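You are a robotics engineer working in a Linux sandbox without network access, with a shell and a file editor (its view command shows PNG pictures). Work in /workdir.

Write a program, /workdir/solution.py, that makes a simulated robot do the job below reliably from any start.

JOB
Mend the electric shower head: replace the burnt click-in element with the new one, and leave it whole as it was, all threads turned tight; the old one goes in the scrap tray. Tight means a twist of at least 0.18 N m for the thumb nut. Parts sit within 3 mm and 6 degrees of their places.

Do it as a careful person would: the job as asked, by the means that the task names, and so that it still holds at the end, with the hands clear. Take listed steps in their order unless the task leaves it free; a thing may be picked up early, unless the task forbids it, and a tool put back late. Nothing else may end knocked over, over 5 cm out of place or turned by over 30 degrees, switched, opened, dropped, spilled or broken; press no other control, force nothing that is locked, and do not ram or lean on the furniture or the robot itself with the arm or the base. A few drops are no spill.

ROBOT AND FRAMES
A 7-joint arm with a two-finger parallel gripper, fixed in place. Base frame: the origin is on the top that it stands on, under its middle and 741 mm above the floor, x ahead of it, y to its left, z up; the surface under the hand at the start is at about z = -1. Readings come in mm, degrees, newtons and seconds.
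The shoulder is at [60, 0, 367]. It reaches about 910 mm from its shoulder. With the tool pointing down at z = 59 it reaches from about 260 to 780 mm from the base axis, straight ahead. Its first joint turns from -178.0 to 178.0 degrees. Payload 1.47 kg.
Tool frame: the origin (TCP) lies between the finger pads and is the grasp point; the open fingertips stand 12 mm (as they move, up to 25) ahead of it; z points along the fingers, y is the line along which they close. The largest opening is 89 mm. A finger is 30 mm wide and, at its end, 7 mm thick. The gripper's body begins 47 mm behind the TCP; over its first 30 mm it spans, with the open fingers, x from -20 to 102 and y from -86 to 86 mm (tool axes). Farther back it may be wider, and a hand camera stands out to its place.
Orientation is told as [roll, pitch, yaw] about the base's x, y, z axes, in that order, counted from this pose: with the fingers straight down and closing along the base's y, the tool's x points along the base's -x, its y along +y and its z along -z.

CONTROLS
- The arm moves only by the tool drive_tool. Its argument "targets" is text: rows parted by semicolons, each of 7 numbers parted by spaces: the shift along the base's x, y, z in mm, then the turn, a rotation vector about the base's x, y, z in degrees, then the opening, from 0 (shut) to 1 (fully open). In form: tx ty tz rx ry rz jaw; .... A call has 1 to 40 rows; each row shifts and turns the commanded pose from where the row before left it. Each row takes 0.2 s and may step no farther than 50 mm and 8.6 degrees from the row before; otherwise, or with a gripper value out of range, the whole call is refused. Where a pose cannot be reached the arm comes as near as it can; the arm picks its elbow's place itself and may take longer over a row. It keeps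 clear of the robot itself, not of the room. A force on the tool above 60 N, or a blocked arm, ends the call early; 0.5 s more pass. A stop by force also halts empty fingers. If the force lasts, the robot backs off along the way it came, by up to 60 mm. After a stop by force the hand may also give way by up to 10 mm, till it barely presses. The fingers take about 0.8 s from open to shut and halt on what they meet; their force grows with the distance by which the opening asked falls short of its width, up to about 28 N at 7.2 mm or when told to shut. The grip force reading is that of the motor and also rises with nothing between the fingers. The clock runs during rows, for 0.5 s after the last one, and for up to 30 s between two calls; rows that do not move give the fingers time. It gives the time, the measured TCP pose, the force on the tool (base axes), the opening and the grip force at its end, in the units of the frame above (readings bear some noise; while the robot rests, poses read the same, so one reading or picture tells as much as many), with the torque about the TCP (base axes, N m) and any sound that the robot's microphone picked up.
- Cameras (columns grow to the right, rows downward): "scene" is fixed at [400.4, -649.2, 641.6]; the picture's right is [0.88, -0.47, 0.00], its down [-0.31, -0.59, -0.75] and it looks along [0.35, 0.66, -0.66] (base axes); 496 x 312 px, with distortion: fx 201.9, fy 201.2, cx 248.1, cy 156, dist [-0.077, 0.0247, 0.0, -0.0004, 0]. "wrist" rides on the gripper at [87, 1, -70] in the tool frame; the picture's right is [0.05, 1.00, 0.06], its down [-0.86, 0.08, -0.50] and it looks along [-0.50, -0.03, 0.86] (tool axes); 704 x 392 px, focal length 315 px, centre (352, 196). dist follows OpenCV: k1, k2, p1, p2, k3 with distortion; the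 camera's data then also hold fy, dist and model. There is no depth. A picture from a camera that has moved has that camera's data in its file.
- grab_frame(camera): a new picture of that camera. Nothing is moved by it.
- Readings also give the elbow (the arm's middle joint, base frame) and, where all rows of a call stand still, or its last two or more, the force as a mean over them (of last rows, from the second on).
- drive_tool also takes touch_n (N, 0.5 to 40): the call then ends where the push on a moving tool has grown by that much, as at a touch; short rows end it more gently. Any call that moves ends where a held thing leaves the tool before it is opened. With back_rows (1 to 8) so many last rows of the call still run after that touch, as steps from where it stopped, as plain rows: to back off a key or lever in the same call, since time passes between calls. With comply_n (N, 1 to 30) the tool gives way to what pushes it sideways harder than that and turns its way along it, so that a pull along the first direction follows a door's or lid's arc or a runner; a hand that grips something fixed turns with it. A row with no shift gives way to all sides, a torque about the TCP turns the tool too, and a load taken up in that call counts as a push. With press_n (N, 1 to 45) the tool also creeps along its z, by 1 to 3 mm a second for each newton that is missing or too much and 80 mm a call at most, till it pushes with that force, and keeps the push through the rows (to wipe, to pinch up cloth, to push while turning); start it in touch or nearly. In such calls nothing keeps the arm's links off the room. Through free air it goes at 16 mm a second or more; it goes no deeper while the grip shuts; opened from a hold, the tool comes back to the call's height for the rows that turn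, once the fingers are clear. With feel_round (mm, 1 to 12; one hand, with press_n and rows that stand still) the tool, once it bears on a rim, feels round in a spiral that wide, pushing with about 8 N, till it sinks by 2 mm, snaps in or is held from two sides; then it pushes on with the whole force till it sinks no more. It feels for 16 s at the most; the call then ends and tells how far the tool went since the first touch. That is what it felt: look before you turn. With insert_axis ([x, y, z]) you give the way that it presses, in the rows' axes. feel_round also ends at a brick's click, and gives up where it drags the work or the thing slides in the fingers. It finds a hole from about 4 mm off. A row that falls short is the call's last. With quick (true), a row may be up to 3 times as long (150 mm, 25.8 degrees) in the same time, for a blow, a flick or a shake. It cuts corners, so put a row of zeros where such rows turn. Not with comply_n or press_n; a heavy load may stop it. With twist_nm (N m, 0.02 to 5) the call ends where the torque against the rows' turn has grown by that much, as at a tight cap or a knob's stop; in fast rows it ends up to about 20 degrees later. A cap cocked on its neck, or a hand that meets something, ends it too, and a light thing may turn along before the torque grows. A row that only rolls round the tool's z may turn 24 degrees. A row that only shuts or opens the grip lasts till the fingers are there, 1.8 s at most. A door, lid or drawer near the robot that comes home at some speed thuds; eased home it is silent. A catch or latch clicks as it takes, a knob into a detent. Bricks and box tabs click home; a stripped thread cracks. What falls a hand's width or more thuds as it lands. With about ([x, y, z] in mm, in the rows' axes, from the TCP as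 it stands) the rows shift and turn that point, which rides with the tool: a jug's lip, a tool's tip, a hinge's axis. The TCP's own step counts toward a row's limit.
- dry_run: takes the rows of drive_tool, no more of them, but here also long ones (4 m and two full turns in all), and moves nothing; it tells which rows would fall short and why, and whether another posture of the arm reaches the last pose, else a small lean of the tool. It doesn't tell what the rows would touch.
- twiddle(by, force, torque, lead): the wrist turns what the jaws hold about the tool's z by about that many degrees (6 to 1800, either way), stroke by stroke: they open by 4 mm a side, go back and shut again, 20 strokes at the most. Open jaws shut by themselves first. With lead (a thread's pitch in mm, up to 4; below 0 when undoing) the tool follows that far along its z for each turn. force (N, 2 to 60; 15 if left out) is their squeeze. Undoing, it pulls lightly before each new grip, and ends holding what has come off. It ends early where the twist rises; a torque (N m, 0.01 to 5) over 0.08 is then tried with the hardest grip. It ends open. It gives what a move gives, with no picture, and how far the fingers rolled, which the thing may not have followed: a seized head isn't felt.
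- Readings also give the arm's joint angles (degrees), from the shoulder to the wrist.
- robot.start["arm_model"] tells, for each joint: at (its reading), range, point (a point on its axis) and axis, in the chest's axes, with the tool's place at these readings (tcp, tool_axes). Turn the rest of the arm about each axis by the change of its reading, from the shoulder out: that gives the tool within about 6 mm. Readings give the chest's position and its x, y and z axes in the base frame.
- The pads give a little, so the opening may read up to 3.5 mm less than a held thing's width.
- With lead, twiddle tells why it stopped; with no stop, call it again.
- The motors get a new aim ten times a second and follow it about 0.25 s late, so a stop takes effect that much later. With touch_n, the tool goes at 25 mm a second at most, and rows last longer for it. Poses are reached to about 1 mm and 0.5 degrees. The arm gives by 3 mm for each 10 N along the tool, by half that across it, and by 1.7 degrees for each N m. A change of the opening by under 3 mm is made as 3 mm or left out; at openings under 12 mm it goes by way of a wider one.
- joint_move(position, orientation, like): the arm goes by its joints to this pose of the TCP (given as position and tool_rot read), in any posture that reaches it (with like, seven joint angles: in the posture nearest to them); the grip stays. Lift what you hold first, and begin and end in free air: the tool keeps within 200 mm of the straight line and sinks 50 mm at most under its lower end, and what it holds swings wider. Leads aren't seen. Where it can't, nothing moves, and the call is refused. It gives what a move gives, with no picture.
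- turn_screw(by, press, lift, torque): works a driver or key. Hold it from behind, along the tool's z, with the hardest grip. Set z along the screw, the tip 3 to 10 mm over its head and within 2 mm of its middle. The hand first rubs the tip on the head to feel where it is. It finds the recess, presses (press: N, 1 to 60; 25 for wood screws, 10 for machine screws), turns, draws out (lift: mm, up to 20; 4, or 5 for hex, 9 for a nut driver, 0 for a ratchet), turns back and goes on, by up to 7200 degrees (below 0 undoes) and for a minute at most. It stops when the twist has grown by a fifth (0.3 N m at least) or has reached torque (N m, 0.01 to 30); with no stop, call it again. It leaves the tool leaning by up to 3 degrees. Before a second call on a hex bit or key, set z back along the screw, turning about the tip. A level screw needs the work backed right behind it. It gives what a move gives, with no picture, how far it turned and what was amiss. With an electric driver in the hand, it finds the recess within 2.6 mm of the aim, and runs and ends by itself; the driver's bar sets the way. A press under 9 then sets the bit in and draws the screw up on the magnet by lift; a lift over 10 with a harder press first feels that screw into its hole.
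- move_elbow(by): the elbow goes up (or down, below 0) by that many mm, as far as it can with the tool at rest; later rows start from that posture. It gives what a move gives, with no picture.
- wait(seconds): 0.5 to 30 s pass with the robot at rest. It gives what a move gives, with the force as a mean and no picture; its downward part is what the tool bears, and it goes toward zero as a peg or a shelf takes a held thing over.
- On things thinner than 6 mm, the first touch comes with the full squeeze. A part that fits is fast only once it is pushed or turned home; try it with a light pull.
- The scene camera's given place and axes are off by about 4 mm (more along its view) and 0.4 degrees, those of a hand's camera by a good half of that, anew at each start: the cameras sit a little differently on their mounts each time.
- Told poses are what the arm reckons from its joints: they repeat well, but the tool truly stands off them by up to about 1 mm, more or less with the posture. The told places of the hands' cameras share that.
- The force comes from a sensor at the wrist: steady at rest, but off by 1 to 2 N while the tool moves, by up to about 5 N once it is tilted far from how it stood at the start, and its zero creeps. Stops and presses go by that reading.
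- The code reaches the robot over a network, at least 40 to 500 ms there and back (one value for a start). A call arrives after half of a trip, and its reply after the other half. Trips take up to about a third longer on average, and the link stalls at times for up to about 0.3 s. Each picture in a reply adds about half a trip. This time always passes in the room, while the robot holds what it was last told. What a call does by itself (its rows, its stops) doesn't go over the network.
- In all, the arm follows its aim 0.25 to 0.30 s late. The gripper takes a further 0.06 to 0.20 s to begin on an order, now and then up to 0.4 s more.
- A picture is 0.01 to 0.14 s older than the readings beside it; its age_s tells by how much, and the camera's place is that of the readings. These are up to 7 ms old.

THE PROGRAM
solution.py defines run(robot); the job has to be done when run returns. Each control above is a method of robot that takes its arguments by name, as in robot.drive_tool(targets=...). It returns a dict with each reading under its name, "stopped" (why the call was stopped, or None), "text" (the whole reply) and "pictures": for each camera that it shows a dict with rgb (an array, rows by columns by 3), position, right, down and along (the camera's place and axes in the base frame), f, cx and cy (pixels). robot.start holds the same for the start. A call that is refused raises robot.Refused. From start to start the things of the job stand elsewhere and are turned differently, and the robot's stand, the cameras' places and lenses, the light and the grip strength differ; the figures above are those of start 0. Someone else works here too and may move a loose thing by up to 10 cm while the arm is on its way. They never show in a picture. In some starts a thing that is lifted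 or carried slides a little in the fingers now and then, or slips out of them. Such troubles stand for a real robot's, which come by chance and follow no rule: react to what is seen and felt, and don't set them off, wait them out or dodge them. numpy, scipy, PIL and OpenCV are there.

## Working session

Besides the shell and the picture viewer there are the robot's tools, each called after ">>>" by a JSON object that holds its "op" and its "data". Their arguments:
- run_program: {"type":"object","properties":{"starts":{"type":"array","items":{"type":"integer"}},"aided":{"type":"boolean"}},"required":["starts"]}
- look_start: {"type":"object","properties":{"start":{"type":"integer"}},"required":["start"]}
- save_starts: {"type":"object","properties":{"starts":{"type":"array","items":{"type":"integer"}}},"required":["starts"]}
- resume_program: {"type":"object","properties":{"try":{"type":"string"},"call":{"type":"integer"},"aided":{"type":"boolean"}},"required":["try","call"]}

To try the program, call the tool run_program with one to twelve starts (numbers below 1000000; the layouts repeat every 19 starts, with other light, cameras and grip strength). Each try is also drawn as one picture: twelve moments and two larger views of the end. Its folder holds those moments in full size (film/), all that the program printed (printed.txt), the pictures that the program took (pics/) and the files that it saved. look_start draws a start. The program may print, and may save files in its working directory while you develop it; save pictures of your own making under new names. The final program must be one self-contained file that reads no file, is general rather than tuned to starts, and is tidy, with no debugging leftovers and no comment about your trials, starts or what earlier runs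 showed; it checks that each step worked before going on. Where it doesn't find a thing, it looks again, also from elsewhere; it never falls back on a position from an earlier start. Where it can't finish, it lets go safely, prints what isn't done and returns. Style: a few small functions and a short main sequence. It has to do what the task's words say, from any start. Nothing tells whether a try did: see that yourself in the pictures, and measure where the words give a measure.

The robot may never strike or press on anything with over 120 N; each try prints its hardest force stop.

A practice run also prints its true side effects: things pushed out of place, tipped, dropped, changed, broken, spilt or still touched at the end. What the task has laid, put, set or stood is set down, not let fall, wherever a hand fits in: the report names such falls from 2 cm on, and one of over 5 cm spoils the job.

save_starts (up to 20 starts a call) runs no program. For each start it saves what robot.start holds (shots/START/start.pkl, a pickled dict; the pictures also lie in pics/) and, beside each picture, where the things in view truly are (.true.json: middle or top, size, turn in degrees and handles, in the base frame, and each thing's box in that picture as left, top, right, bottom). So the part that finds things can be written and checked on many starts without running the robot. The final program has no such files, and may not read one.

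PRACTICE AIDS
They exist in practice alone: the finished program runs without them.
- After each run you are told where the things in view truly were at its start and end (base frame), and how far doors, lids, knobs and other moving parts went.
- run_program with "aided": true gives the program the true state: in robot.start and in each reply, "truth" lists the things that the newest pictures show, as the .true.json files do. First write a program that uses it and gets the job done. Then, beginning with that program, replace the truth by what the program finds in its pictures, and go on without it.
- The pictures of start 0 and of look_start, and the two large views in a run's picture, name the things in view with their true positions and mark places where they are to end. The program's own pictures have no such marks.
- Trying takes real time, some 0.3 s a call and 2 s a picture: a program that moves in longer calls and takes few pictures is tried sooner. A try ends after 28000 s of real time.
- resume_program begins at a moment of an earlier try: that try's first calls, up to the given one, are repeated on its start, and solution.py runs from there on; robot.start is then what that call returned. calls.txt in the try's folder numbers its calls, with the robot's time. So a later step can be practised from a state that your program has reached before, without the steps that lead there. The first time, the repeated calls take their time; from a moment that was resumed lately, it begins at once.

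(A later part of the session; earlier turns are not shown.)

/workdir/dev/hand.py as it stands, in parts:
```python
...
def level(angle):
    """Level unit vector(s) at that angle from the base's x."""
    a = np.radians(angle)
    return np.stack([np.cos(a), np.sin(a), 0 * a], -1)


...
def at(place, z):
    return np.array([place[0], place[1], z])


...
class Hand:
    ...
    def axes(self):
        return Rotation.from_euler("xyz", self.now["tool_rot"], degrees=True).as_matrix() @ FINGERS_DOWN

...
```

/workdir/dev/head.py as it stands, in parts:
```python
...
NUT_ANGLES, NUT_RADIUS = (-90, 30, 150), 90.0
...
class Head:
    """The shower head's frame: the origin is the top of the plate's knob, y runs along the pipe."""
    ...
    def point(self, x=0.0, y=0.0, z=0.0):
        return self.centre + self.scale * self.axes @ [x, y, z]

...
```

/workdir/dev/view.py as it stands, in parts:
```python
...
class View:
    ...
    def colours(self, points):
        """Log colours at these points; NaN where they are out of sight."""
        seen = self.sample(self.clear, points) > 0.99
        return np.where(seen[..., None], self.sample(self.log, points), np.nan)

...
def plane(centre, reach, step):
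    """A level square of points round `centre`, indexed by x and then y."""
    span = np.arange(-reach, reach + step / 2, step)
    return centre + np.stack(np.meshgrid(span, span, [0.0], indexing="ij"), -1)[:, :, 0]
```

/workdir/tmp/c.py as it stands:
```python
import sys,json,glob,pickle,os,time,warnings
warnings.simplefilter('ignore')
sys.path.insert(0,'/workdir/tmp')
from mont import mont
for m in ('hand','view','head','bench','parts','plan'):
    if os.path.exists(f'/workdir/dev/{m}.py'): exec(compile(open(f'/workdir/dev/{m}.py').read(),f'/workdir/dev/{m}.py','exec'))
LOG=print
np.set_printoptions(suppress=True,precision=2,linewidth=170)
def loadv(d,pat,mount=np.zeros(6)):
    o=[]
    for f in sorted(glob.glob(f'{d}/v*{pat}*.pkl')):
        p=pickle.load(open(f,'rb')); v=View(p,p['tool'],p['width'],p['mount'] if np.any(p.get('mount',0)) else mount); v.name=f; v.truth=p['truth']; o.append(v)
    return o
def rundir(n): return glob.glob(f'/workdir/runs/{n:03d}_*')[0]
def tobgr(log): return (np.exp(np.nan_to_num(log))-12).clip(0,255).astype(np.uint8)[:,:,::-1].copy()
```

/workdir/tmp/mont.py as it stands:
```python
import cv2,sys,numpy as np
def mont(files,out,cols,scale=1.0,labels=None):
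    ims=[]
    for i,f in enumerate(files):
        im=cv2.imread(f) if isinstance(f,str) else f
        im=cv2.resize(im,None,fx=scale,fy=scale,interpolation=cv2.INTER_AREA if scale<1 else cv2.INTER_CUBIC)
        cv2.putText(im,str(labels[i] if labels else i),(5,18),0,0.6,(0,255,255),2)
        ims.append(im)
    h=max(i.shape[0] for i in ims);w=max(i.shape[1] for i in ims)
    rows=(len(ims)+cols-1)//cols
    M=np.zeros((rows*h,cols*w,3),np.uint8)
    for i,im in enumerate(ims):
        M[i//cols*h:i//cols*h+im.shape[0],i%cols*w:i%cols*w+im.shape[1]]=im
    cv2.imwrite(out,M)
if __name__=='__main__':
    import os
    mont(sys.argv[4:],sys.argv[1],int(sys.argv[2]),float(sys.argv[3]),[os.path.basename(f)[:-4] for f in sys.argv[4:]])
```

```bash
cd /workdir; cat > tmp/t1.py <<'E'
exec(open('/workdir/tmp/c.py').read())
ims=[];L=[]
for i in range(19):
    d=sorted(glob.glob(f'runs/01[34]_start{i}'))[-1]
    if not os.path.exists(d+'/head.pkl'): print(i,'none'); continue
    c,yaw,s,m=pickle.load(open(d+'/head.pkl','rb')); H=Head(c,yaw,s)
    T=json.load(open(f'/workdir/shots/{i%19}/pics/000_scene.true.json'))['things']
    n=np.array([t['centre'] for t in T if t['name']=='thumb nut'])
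    e=np.array([H.point(*(90*level(a))[:2]) for a in NUT_ANGLES])-n
    print(i,e[:,:2].ravel(),[[round(float(x),3) for x in l.split()[1:]] for l in open(d+'/log.txt') if l[:2] in('TO','TA')])
    V=loadv(d,'survey'); z=c[2]-29-105*s
    G=plane(np.zeros(3),420,2.2)@H.axes.T+at(c,z)
    M=np.nanmedian([v.colours(G) for v in V],0)
    im=tobgr(M); r=np.hypot(G[...,0]-60,G[...,1])
    for k in (300,500,700): im[abs(r-k)<1.1]=255
    ims.append(np.rot90(im).copy()); L.append(i)
mont(ims,'tmp/m1.png',5,1,L)
E
python3 tmp/t1.py
```

```text
0 [-0.01  1.45 -0.89 -0.03  0.43 -0.82] [[0.348]]
1 [-0.25 -0.92  0.06  0.02 -0.88 -0.58] [[-0.632]]
2 [ 0.3  -1.38  1.38  0.62 -0.82  0.88] [[0.051], [-8.6, 145.749, 1.119]]
3 [-0.42 -0.38  1.38 -0.76  0.9   1.16] [[-0.23], [-8.6, 140.53, 1.073]]
4 [-2.34  0.3  -0.27 -1.94  1.72  1.58] [[0.476]]
5 [-2.59  0.58  0.24 -0.85 -0.27  3.16] [[-0.692]]
6 [-0.12 -0.74  0.15 -0.48 -0.22  0.6 ] [[-1.145], [-3.6, 139.945, 1.054]]
7 [ 1.38 -0.94  2.43  0.88  0.26  0.99] [[0.325], [-2.0, 142.375, 1.092]]
8 [0.1  0.15 0.61 0.43 0.02 0.84] [[0.254]]
9 [ 1.18 -0.59  1.5   0.4   0.38  0.15] [[0.288]]
10 [-0.29 -0.73 -0.08 -1.58 -0.1  -1.06] [[-0.346]]
11 [-0.12 -0.58  1.09  0.19 -0.44  0.39] [[-0.48], [-2.0, 132.48, 0.998]]
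12 [ 0.35 -0.06  0.01  1.05 -0.89  0.86] [[-0.08], [-9.4, 132.88, 1.004]]
13 [-0.35 -0.99  0.73  1.08 -0.6   0.45] [[-0.944], [-3.7, 137.744, 1.038]]
14 [ 0.46 -1.07  1.29  0.85 -0.53  0.14] [[0.156], [-0.7, 142.344, 1.091]]
15 [ 0.73 -0.6   0.98  0.08 -0.87  0.18] [[-0.733], [-8.3, 142.733, 1.086]]
16 [-0.1  -0.88  0.39 -0.32 -0.56  0.45] [[-0.121], [-3.3, 143.621, 1.096]]
17 [-0.62 -0.88  0.02  0.78 -1.65  0.56] [[-0.627], [-1.1, 134.527, 1.011]]
18 [-0.07 -0.5   1.06  0.76 -1.24  0.61] [[-1.389], [-3.5, 139.289, 1.049]]
```

View /workdir/tmp/m1.png

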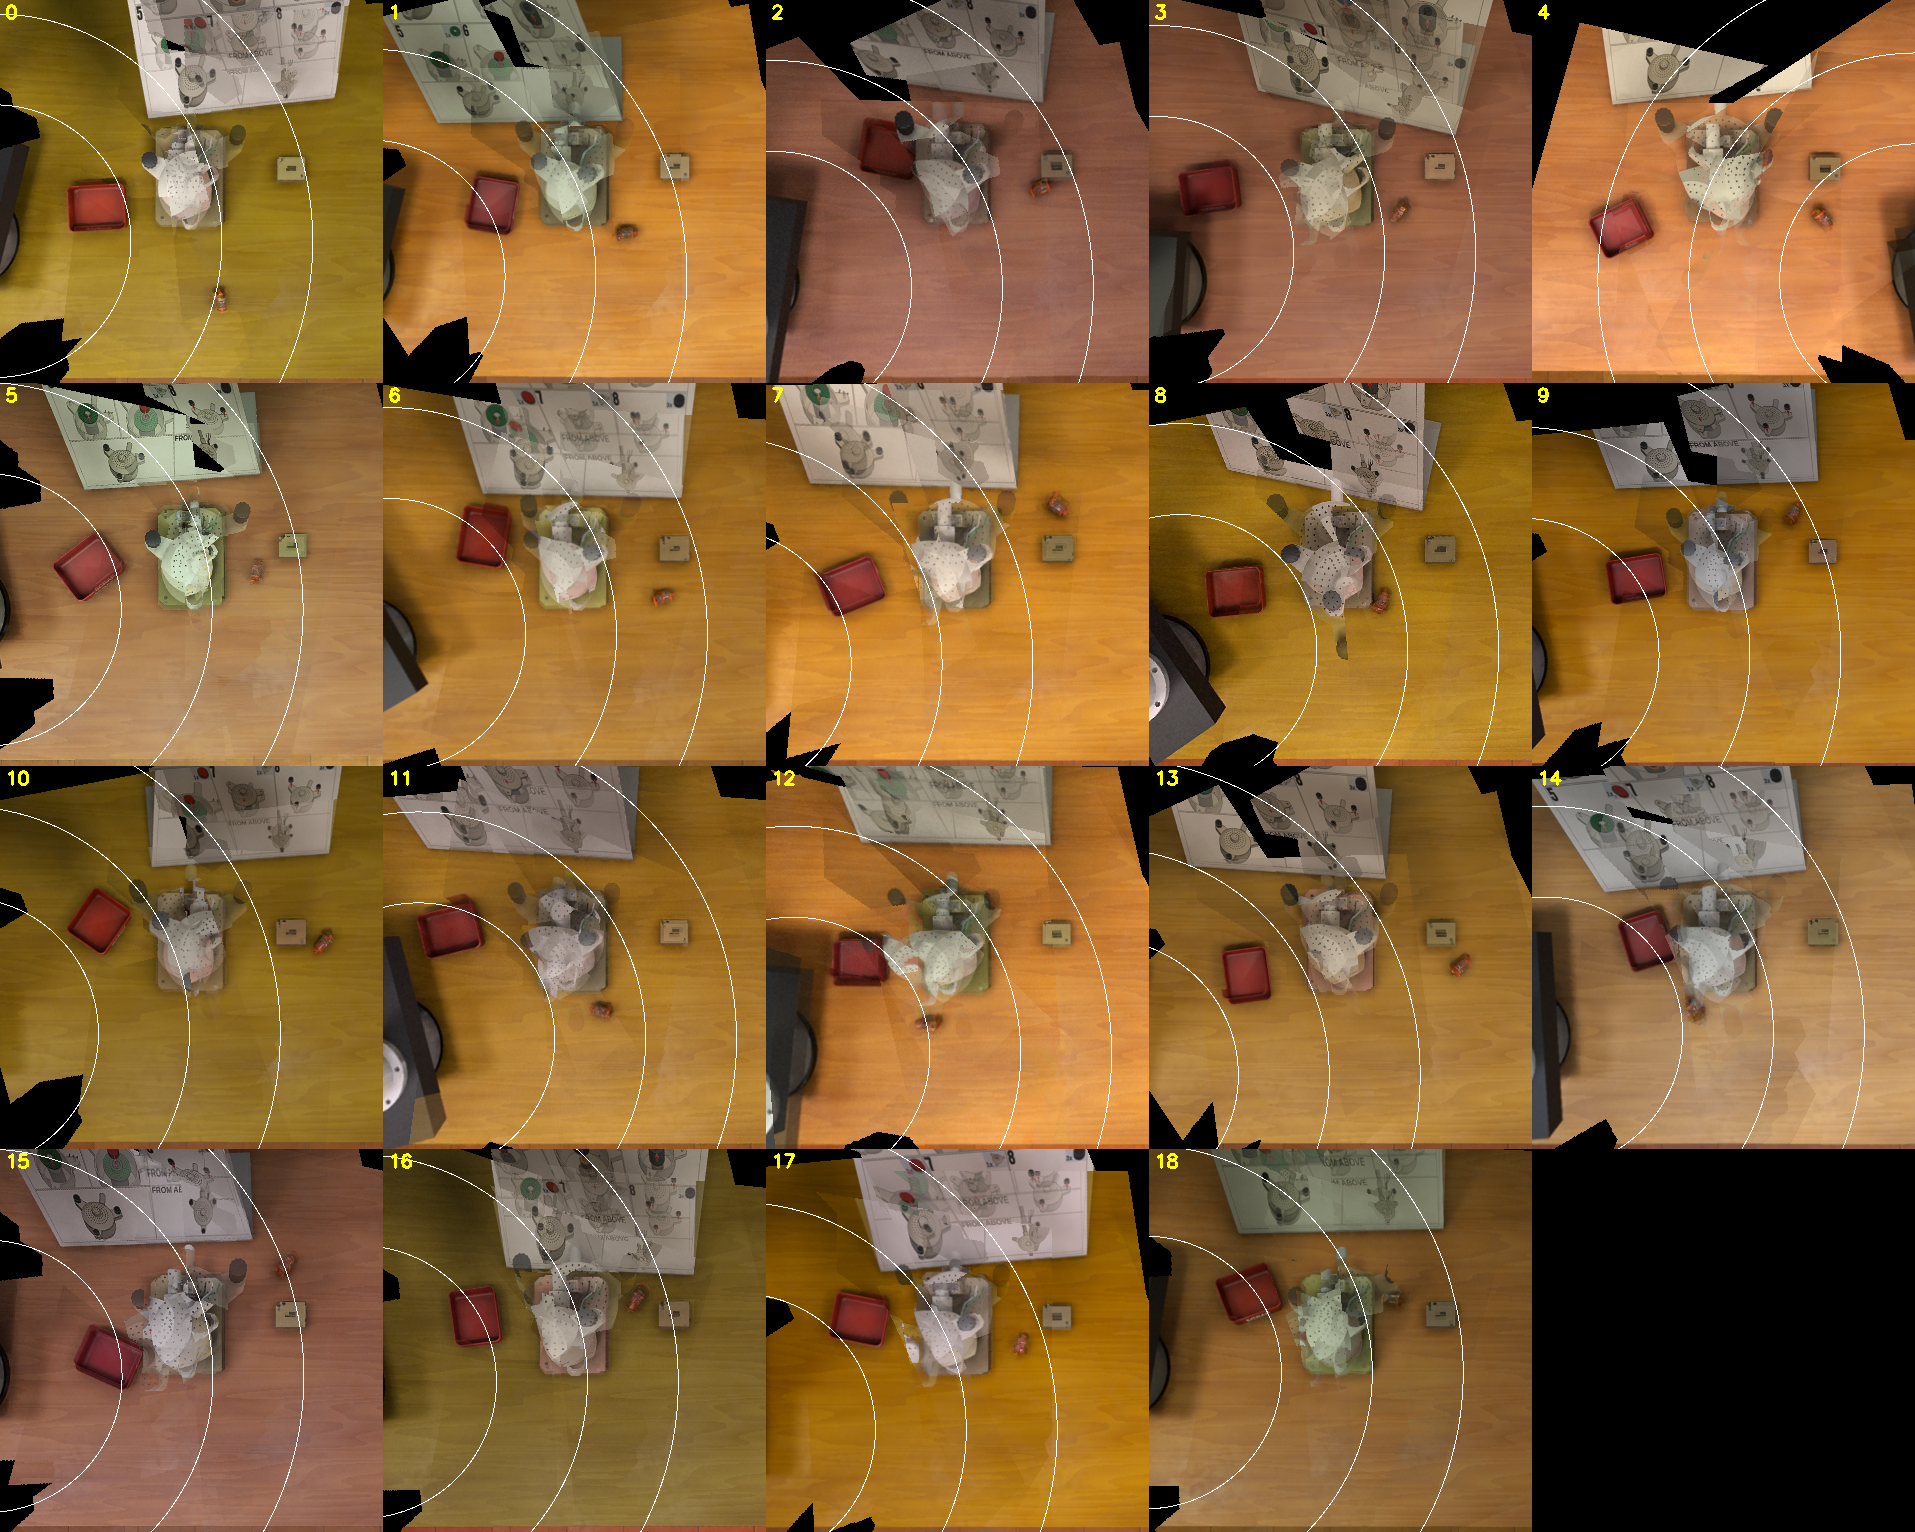

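```bash
cd /workdir && cat dev/hand.py && cat dev/view.py
```

```text
from contextlib import suppress
from itertools import combinations, product

import cv2
import numpy as np
from scipy import ndimage, optimize
from scipy.spatial import cKDTree
from scipy.spatial.transform import Rotation

UP = np.array([0.0, 0.0, 1.0])
SHOULDER = np.array([60.0, 0.0, 367.0])
FINGERS_DOWN = np.diag([-1.0, 1.0, -1.0])
FULL_OPENING = 88.8


class Trouble(Exception):
    """A step did not work."""


def turn(vector):
    return Rotation.from_rotvec(vector, degrees=True).as_matrix()


def turn_vector(matrix):
    return Rotation.from_matrix(matrix).as_rotvec(degrees=True)


def wrap(angle, period=360.0):
    return (angle + period / 2) % period - period / 2


def level(angle):
    """Level unit vector(s) at that angle from the base's x."""
    a = np.radians(angle)
    return np.stack([np.cos(a), np.sin(a), 0 * a], -1)


def heading(vector):
    return np.degrees(np.arctan2(vector[1], vector[0]))


def unit(vector):
    return vector / np.linalg.norm(vector, axis=-1, keepdims=True)


def at(place, z):
    return np.array([place[0], place[1], z])


def apart(a, b):
    return np.hypot(a[0] - b[0], a[1] - b[1])


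def swing(a, b):
    """The shortest rotation vector that takes direction a to b."""
    cross = np.cross(a, b)
    size = np.linalg.norm(cross)
    return cross / max(size, 1e-9) * np.degrees(np.arctan2(size, a @ b))


def downward(yaw):
    return turn(yaw * UP) @ FINGERS_DOWN


def easy_yaw(place):
    """The yaw at which the last joint is in the middle of its range."""
    return heading(at(place, 0) - SHOULDER) + 180


def tip_length(opening):
    """How far the fingertips stand ahead of the TCP."""
    return np.interp(opening, [0, 10, 25, 40, 55, 70, 89], [24.6, 25.2, 25.5, 24.7, 22.6, 19.1, 13.0])


def to_polar(place, axes):
    lean = swing(-UP, axes[:, 2])
    yaw = heading(-(turn(-lean) @ axes)[:, 0])
    return np.array([heading(place - SHOULDER), apart(place, SHOULDER), place[2],
                     wrap(yaw - easy_yaw(place)), lean[0], lean[1]])


def from_polar(q):
    place = at(SHOULDER + q[1] * level(q[0]), q[2])
    return place, turn([q[4], q[5], 0]) @ downward(q[0] + 180 + q[3])


class Hand:
    """Moves the tool and keeps track of the pose that it was last told."""

    def __init__(self, robot):
        self.robot = robot
        self.now = robot.start
        self.aim, self.aim_axes = self.place, self.axes
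        self.opening = self.width
        self.mount = np.zeros(6)
        camera = robot.start["pictures"]["wrist"]
        self.eye = self.axes.T @ (camera["position"] - self.place)
        self.gaze = self.axes.T @ unit(camera["along"] - 0.08 * camera["down"])

    place = property(lambda self: np.array(self.now["position"], float))
    force = property(lambda self: np.array(self.now.get("mean force", self.now["wrist_force"]), float))
    torque = property(lambda self: np.array(self.now["wrist_torque"], float))
    width = property(lambda self: self.now["width"])

    @property
    def axes(self):
        return Rotation.from_euler("xyz", self.now["tool_rot"], degrees=True).as_matrix() @ FINGERS_DOWN

    def drive(self, rows, **options):
        """Runs rows of (shift, turn, opening in mm); returns why they were stopped, if they were."""
        rows = np.round(np.array(rows, float), 3)
        text = "; ".join(" ".join(f"{v:.3f}" for v in (*r[:6], np.clip(r[6] / FULL_OPENING, 0, 1))) for r in rows)
        self.now = self.robot.drive_tool(targets=text, **options)
        self.opening = rows[-1, 6]
        shift = rows[:, :3].sum(0)
        stopped = self.now["stopped"] or ("out of reach" if "out of reach" in self.now["text"] else None)
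        if stopped and "touch_n" in options and not rows[:, 3:6].any() and "row's line" in stopped:
            self.aim = self.aim + unit(shift) * (unit(shift) @ (self.place - self.aim))
        elif stopped or "press_n" in options or "comply_n" in options:
            self.aim, self.aim_axes = self.place, self.axes
        else:
            self.aim = self.aim + shift
            for row in rows:
                self.aim_axes = turn(row[3:6]) @ self.aim_axes
        return stopped

    def still(self, opening=None):
        return [0, 0, 0, 0, 0, 0, self.opening if opening is None else opening]

    def grip(self, opening):
        self.drive([self.still(opening)])

    def line(self, place, step=20.0, **options):
        """A straight move that keeps the tool's axes."""
        shift = place - self.aim
        n = int(np.clip(np.ceil(np.linalg.norm(shift) / step), 1, 40))
        return self.drive([[*shift / n, 0, 0, 0, self.opening]] * n, **options)

    def rise(self, by, step=20.0, **options):
        return self.line(self.aim + by * UP, step, **options)

    def rows_to(self, place, axes, opening):
        a, b = to_polar(self.aim, self.aim_axes), to_polar(place, axes)
        for n in range(1, 120):
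            poses = [from_polar(a + (b - a) * k / n) for k in range(n + 1)]
            rows = np.array([[*p1 - p0, *turn_vector(r1 @ r0.T), opening]
                             for (p0, r0), (p1, r1) in zip(poses, poses[1:])])
            if np.linalg.norm(rows[:, :3], axis=1).max() < 40 and np.linalg.norm(rows[:, 3:6], axis=1).max() < 8.4:
                return rows

    def go(self, place, axes=None, opening=None):
        """A move through free air, on an arc round the robot."""
        axes = self.aim_axes if axes is None else axes
        rows = self.rows_to(np.array(place, float), axes, self.opening if opening is None else opening)
        for first in range(0, len(rows), 40):
            stopped = self.drive(rows[first:first + 40])
            if stopped:
                raise Trouble(stopped)
        miss = self.place - self.aim
        share = 1.0 if np.linalg.norm(miss) > 1.5 else 0.2
        self.aim = self.aim + share * miss
        miss = turn_vector(self.axes @ self.aim_axes.T)
        self.aim_axes = turn(miss * (1.0 if np.linalg.norm(miss) > 0.7 else 0.2)) @ self.aim_axes

    def jump(self, place, axes):
        """Goes by the joints to a pose high above the bench, elbow up and wrist unwound."""
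        angles = Rotation.from_matrix(axes @ FINGERS_DOWN).as_euler("xyz", degrees=True)
        self.now = self.robot.joint_move(position=place.tolist(), orientation=angles.tolist(),
                                         like=[float(heading(place - SHOULDER)), 0, 0, 120, 0, 45, 0])
        self.aim, self.aim_axes = self.place, self.axes

    def raise_elbow(self):
        aside = (self.now["elbow"] - SHOULDER) @ level(easy_yaw(self.aim - 250 * self.aim_axes[:, 2]) + 90)
        if abs(aside) > 90:
            with suppress(self.robot.Refused):
                self.now = self.robot.move_elbow(by=250)

    def view(self, tag=""):
        reply = self.robot.grab_frame(camera="wrist")
        SAVE(self, reply, tag, self.mount)
        return View(reply["pictures"]["wrist"], (self.place, self.axes), self.width, self.mount)

    def viewpoint(self, target, distance, pitch=0.0, twist=0.0):
        """The tool pose from which the camera sees `target`; at a pitch of 30 it looks straight down."""
        yaw = easy_yaw(target) + twist
        axes = turn(pitch * level(yaw + 90)) @ downward(yaw)
        return target - axes @ (self.eye + distance * self.gaze), axes

    def overhead(self, target, height):
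        radius = apart(target, SHOULDER)
        short = radius - np.clip(radius, 400, 740)
        return self.viewpoint(target, np.hypot(short, height), 26 + np.degrees(np.arctan2(short, height)))


# ---------------------------------------------------------------- pictures

class View:
    """A picture of the hand camera, with the camera's place corrected by `mount`."""

    def __init__(self, picture, tool, opening, mount=np.zeros(6)):
        self.picture, self.tool, self.opening = picture, tool, opening
        self.log = np.log(np.asarray(picture["rgb"], np.float32) + 12)
        self.f, self.centre = picture["f"], np.array([picture["cx"], picture["cy"]])
        self.remount(mount)
        self.clear = self.clear_of_fingers()

    def remount(self, mount):
        told = np.column_stack([self.picture[k] for k in ("right", "down", "along")])
        self.eye = np.array(self.picture["position"]) + told @ mount[:3]
        self.axes = told @ turn(mount[3:6])

    def pixels(self, points):
        local = (points - self.eye) @ self.axes
        return self.centre + self.f * local[..., :2] / np.maximum(local[..., 2:], 1.0)

    def points(self, pixels, z):
        flat = (np.asarray(pixels, float) - self.centre) / self.f
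        rays = np.concatenate([flat, np.ones_like(flat[..., :1])], -1) @ self.axes.T
        return self.eye + rays * (z - self.eye[2]) / np.minimum(rays[..., 2:], -1e-3)

    def clear_of_fingers(self):
        mask = np.ones(self.log.shape[:2], np.float32)
        for low, high in finger_boxes(self.opening):
            corners = np.array(list(product(*zip(np.array(low) - 1, np.array(high) + 1))))
            outline = self.pixels(self.tool[0] + corners @ self.tool[1].T)
            cv2.fillConvexPoly(mask, cv2.convexHull(outline.astype(np.int32)), 0)
        return mask

    def sample(self, image, points):
        pixels = self.pixels(points).astype(np.float32)
        count = pixels[..., 0].size
        grid = np.resize(pixels, (count // 1024 + 1, 1024, 2))
        values = cv2.remap(image, grid, None, cv2.INTER_LINEAR).reshape(-1, *image.shape[2:])
        return values[:count].reshape(*pixels.shape[:-1], *image.shape[2:])

    def colours(self, points):
        """Log colours at these points; NaN where they are out of sight."""
        seen = self.sample(self.clear, points) > 0.99
        return np.where(seen[..., None], self.sample(self.log, points), np.nan)

    def dots(self, size):
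        """Pixels of the small dark spots of about that width (pixels)."""
        grey, sigma = self.log.mean(2), max(0.35 * size, 0.9)
        dark = blur(grey, 2 * sigma) - blur(grey, sigma)
        peak = (dark == ndimage.maximum_filter(dark, 5)) & (dark > 0.03)
        y, x = np.add(np.nonzero(peak[1:-1, 1:-1]), 1)
        xx = dark[y, x + 1] + dark[y, x - 1] - 2 * dark[y, x]
        yy = dark[y + 1, x] + dark[y - 1, x] - 2 * dark[y, x]
        xy = (dark[y + 1, x + 1] + dark[y - 1, x - 1] - dark[y + 1, x - 1] - dark[y - 1, x + 1]) / 4
        is_round = xx * yy - xy ** 2 > 0.17 * (xx + yy) ** 2
        x, y, xx, yy = x[is_round], y[is_round], xx[is_round], yy[is_round]
        return np.column_stack([x - (dark[y, x + 1] - dark[y, x - 1]) / (2 * xx),
                                y - (dark[y + 1, x] - dark[y - 1, x]) / (2 * yy)])


def finger_boxes(opening):
    """Boxes (low corner, high corner) round the two fingers and their links, in the tool frame."""
    half, tip = opening / 2, tip_length(opening)
    boxes = [((-15, half, tip - 12), (15, half + 7, tip)),
             ((-16, half, tip - 42), (16, half + 12, tip - 12)),
             ((-17, half + 1, -50), (17, half + 30, tip - 42)),
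             ((-20, half + 8, -77), (20, half + 42, -47))]
    return boxes + [((a[0], -b[1], a[2]), (b[0], -a[1], b[2])) for a, b in boxes]


def blur(image, sigma):
    return cv2.GaussianBlur(image, (0, 0), sigma)


def tint(log):
    """Red over green and green over blue: the colour without its brightness."""
    return log[..., :2] - log[..., 1:]


def plane(centre, reach, step):
    """A level square of points round `centre`, indexed by x and then y."""
    span = np.arange(-reach, reach + step / 2, step)
    return centre + np.stack(np.meshgrid(span, span, [0.0], indexing="ij"), -1)[:, :, 0]
```

```bash
cd /workdir && cat dev/head.py && cat dev/dbg.py && cat dev/e2.py && cat tmp/c.py && cat tmp/vm.py && ls runs tmp
```

```text
# ---------------------------------------------------------------- the shower head

# Sizes are nominal and get multiplied by the measured scale; heights count from the top of the plate's knob.
NUT_ANGLES, NUT_RADIUS = (-90, 30, 150), 90.0
SPRAY_HOLES = np.vstack([radius * level(np.arange(count) * 360 / count) + z * UP for count, radius, z in
                         ((30, 43.63, -19.16), (24, 33.96, -16.89), (18, 24.27, -14.61), (6, 8.7, 0.0))])


def spot_head(view):
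    """Rough (centre, yaw, scale) from three dark nuts round a bright plate, or None."""
    grid = plane(view.points(view.centre, 112.0), 600, 2.5)
    log = view.colours(grid)
    seen = np.isfinite(log[..., 0])
    grey = np.where(seen, log.max(-1), np.nanmedian(log.max(-1))).astype(np.float32)
    fine = blur(grey, 2.2)
    dark = blur(grey, 9) - fine
    peaks = np.argwhere((dark == ndimage.maximum_filter(dark, 15)) & (dark > 0.25) & seen)
    best, found = 0.45, None
    for trio in combinations(sorted(peaks, key=lambda p: -dark[tuple(p)])[:40], 3):
        trio = np.array(trio)
        sides = 2.5 * np.linalg.norm(trio - np.roll(trio, 1, 0), axis=1)
        if not 135 < sides.mean() < 195 or np.ptp(sides) > 16:
            continue
        middle = trio.mean(0)
        plate = np.rint([middle + k * (p - middle) for p in trio for k in (-0.45, -0.25, 0.25, 0.45)]).astype(int)
        contrast = fine[tuple(plate.T)].min() - fine[tuple(trio.T)].max()
        score = contrast - np.abs(np.nan_to_num(tint(log[tuple(plate.T)]), nan=1.0)).mean(0).sum()
        if score > best:
            nuts = grid[tuple(trio.T)]
            arms = (nuts - nuts.mean(0)) @ [1, 1j, 0]
            yaw = np.degrees(np.angle((arms ** 3).sum())) / 3 - 30
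            best, found = score, (nuts.mean(0) + 20 * UP, yaw, np.abs(arms).mean() / NUT_RADIUS)
    return found


def spray_holes(centre, yaw, scale):
    return centre + scale * SPRAY_HOLES @ turn(yaw * UP).T


def hole_spots(view, centre):
    return view.dots(3 * view.f / np.linalg.norm(view.eye - centre))


def vote_shift(view, spots, holes, reach):
    """(votes, level shift) that lays the most holes on dark spots."""
    shifts = (view.points(spots[None], holes[:, None, 2:]) - holes[:, None]).reshape(-1, 3)
    edges = np.arange(-reach, reach + 0.1, 0.5)
    votes = blur(np.histogram2d(shifts[:, 0], shifts[:, 1], [edges, edges])[0], 1.2) * 9
    i, j = np.unravel_index(votes.argmax(), votes.shape)
    return votes[i, j], np.array([edges[i] + 0.25, edges[j] + 0.25, 0.0])


def pair_holes(view, spots, holes, within):
    gaps, nearest = cKDTree(spots).query(view.pixels(holes))
    return gaps < within, spots[nearest[gaps < within]]


def fit_head(views, centre, yaw, scale):
    """Fits the plate's pose and scale and the camera's mounting error to the spray holes in all views."""
    spots = [hole_spots(view, centre) for view in views]
    pairs = []
    for view, seen in zip(views, spots):
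        guesses = [spray_holes(centre, yaw + a, scale * k) for a in np.arange(-4, 4.1) for k in np.arange(0.9, 1.1, 0.015)]
        (_, shift), holes = max(((vote_shift(view, seen, holes, 30), holes) for holes in guesses), key=lambda g: g[0][0])
        pairs.append(pair_holes(view, seen, holes + shift, 2.5))

    def misses(q):
        out = [q[5:8] / 10, q[8:] / 1.0]
        for view, (used, pixels) in zip(views, pairs):
            view.remount(q[5:])
            out.append((view.pixels(spray_holes(q[:3], q[3], q[4])[used]) - pixels).ravel())
        return np.concatenate(out)

    q = np.r_[centre, yaw, scale, np.zeros(6)]
    for _ in range(3):
        q = optimize.least_squares(misses, q, loss="soft_l1", f_scale=0.4, x_scale="jac").x
        spread = misses(q).std()
        pairs = [pair_holes(view, seen, spray_holes(q[:3], q[3], q[4]), 1.5) for view, seen in zip(views, spots)]
    LOG("fit_head", q, [int(used.sum()) for used, _ in pairs], spread)
    if spread > 0.6 or sum(used.sum() > 35 for used, _ in pairs) < len(views) - 1:
        return None
    return q[:3], q[3], q[4], q[5:]


def pipe_yaw(views, centre, yaw, scale):
    """Of the plate's three like yaws, the one whose y axis runs along the white water pipe."""
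    def unlike_plate(trial):
        pipe = centre + scale * (np.outer([72, 76, 80, 112, 116, 120], level(trial + 90)) - 76 * UP)
        knob = centre + scale * 13 * level(np.arange(0, 360, 45))
        gaps = [tint(view.colours(pipe)) - np.nanmedian(tint(view.colours(knob)), 0) for view in views]
        return np.nanmean(np.linalg.norm(gaps, axis=-1))
    return wrap(min((yaw, yaw + 120, yaw + 240), key=unlike_plate))


class Head:
    """The shower head's frame: the origin is the top of the plate's knob, y runs along the pipe."""

    def __init__(self, centre, yaw, scale):
        self.centre, self.yaw, self.scale = centre, yaw, scale
        self.axes = turn(yaw * UP)

    def point(self, x=0.0, y=0.0, z=0.0):
        return self.centre + self.scale * self.axes @ [x, y, z]

    def local(self, points):
        return (points - self.centre) @ self.axes / self.scale


def measure_head(hand, centre, yaw, scale):
    """Views the plate from all round, which also calibrates the camera. None if it is not the plate."""
    views = []
    for distance, pitch, twist, aside in ((300, 26, 0, 0), (170, 0, 0, 95), (170, 0, 0, -95), (165, -15, 0, 0),
                                          (140, 0, 100, 0), (140, 0, -100, 0)):
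        place, axes = hand.viewpoint(centre, distance, pitch, twist)
        hand.go(at(place + aside * axes[:, 1], max(place[2], centre[2] + 55)), axes)
        hand.raise_elbow()
        views.append(hand.view("cal"))
    fit = fit_head(views, centre, yaw, scale)
    if fit is None:
        return None
    centre, yaw, scale, hand.mount = fit
    return Head(centre, pipe_yaw(views[:1], centre, yaw, scale), scale)


def find_head(hand):
    first = heading(hand.place - SHOULDER)
    for radius, side in product((450, 620), (0, -1, 1, -2, 2, -3, 3, -4)):
        pose = hand.overhead(at(SHOULDER + radius * level(first + np.copysign(24, first) * side), 110), 410)
        if abs(hand.now["joint angles"][6]) > 60 and hand.place[2] > 280:
            hand.jump(*pose)
        else:
            hand.go(at(hand.aim, max(hand.aim[2], 330)))
            hand.go(*pose)
        rough = spot_head(hand.view("search"))
        if rough is not None:
            hand.go(*hand.overhead(rough[0], 340))
            rough = spot_head(hand.view("confirm"))
        head = None if rough is None else measure_head(hand, *rough)
        if head:
            return head
    raise Trouble("the shower head was not found")

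import pickle, time as _time
np.set_printoptions(suppress=True,precision=2,linewidth=170)
LOG=print
def show(h,tag=''):
    r=h.now
    print(tag,'t',r['time'],'p',r['position'],'d',(h.place-h.aim).round(1),'rot',r['tool_rot'],'F',r['wrist_force'],'T',r['wrist_torque'],'w',r['width'],'j3',r['joint angles'][2],'j7',r['joint angles'][6],(r['stopped'] or '')[:50],r.get('heard',''))
NPIC=[0]
def SAVE(h,r,tag,mount=None,*names):
    p=dict(r['pictures']['wrist']); p['tool']=(h.place,h.axes); p['width']=h.width; p['truth']=r.get('truth'); p['mount']=np.zeros(6) if mount is None else mount
    NPIC[0]+=1
    pickle.dump(p,open('v%03d_%s.pkl'%(NPIC[0],tag.replace(' ','_')),'wb'))
    for t in r.get('truth') or []:
        if any(n in t['name'] for n in names): print('     truth',tag,*t.values())
def run(robot):
    import sys; sys.stdout=open('log.txt','w',1)
    h=Hand(robot); H=find_head(h); c=H.centre
    print('HEAD',c,H.yaw,H.scale,h.now['time'])
    pickle.dump((c,H.yaw,H.scale,h.mount),open('head.pkl','wb'))
    h.go(c+45*UP,downward(easy_yaw(c)),0); h.grip(0); h.line(c+32*UP); h.rise(-15,1,touch_n=2); print('TOUCH',h.place[2]-24.6-c[2]); h.rise(150,40)
    for x,y in ((-200,-60),(0,-200),(230,-100),(200,70)):
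        h.go(*h.overhead(at(H.point(x,y),0),430),88.8); h.view('survey')
    p=at(H.point(90,-220),200)
    h.go(p,downward(easy_yaw(p)),0); h.go(at(p,35)); h.rise(-25,1,touch_n=2); print('TABLE',h.place[2]-24.6,c[2]-h.place[2]+24.6,H.scale); h.rise(200,40)
import sys,json,glob,pickle,os,time,warnings
warnings.simplefilter('ignore')
sys.path.insert(0,'/workdir/tmp')
from mont import mont
for m in ('hand','view','head','bench','parts','plan'):
    if os.path.exists(f'/workdir/dev/{m}.py'): exec(compile(open(f'/workdir/dev/{m}.py').read(),f'/workdir/dev/{m}.py','exec'))
LOG=print
np.set_printoptions(suppress=True,precision=2,linewidth=170)
def loadv(d,pat,mount=np.zeros(6)):
    o=[]
    for f in sorted(glob.glob(f'{d}/v*{pat}*.pkl')):
        p=pickle.load(open(f,'rb')); v=View(p,p['tool'],p['width'],p['mount'] if np.any(p.get('mount',0)) else mount); v.name=f; v.truth=p['truth']; o.append(v)
    return o
def rundir(n): return glob.glob(f'/workdir/runs/{n:03d}_*')[0]
def tobgr(log): return (np.exp(np.nan_to_num(log))-12).clip(0,255).astype(np.uint8)[:,:,::-1].copy()
import sys,pickle,glob,os,cv2
sys.path.insert(0,'/workdir/tmp')
from mont import mont
# vm.py run cols scale crop patterns...
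run,cols,sc,crop=sys.argv[1:5]
d=glob.glob(f'/workdir/runs/{run}*')[0]
fs=[f for p in sys.argv[5:] for f in sorted(glob.glob(f'{d}/**/v*{p}*.pkl',recursive=True))]
ims=[pickle.load(open(f,'rb'))['rgb'][:,:,::-1].copy() for f in fs]
if crop!='-':
    x0,y0,x1,y1=map(int,crop.split(',')); ims=[i[y0:y1,x0:x1].copy() for i in ims]
mont(ims,'/workdir/tmp/m1.png',int(cols),float(sc),[os.path.basename(f)[:-4] for f in fs])
runs:
002_start1
003_start0
004_start0
005_start0
006_start0
008_start0
009_start0
010_start0
011_start0
012_start3
012_start7
013_start0
013_start1
013_start10
013_start2
013_start4
013_start5
013_start6
013_start8
013_start9
014_start11
014_start12
014_start13
014_start14
014_start15
014_start16
014_start17
014_start18
014_start2
014_start3
014_start6
014_start7

tmp:
c.py
m1.png
m2.png
m3.png
mont.py
t1.py
vm.py
```

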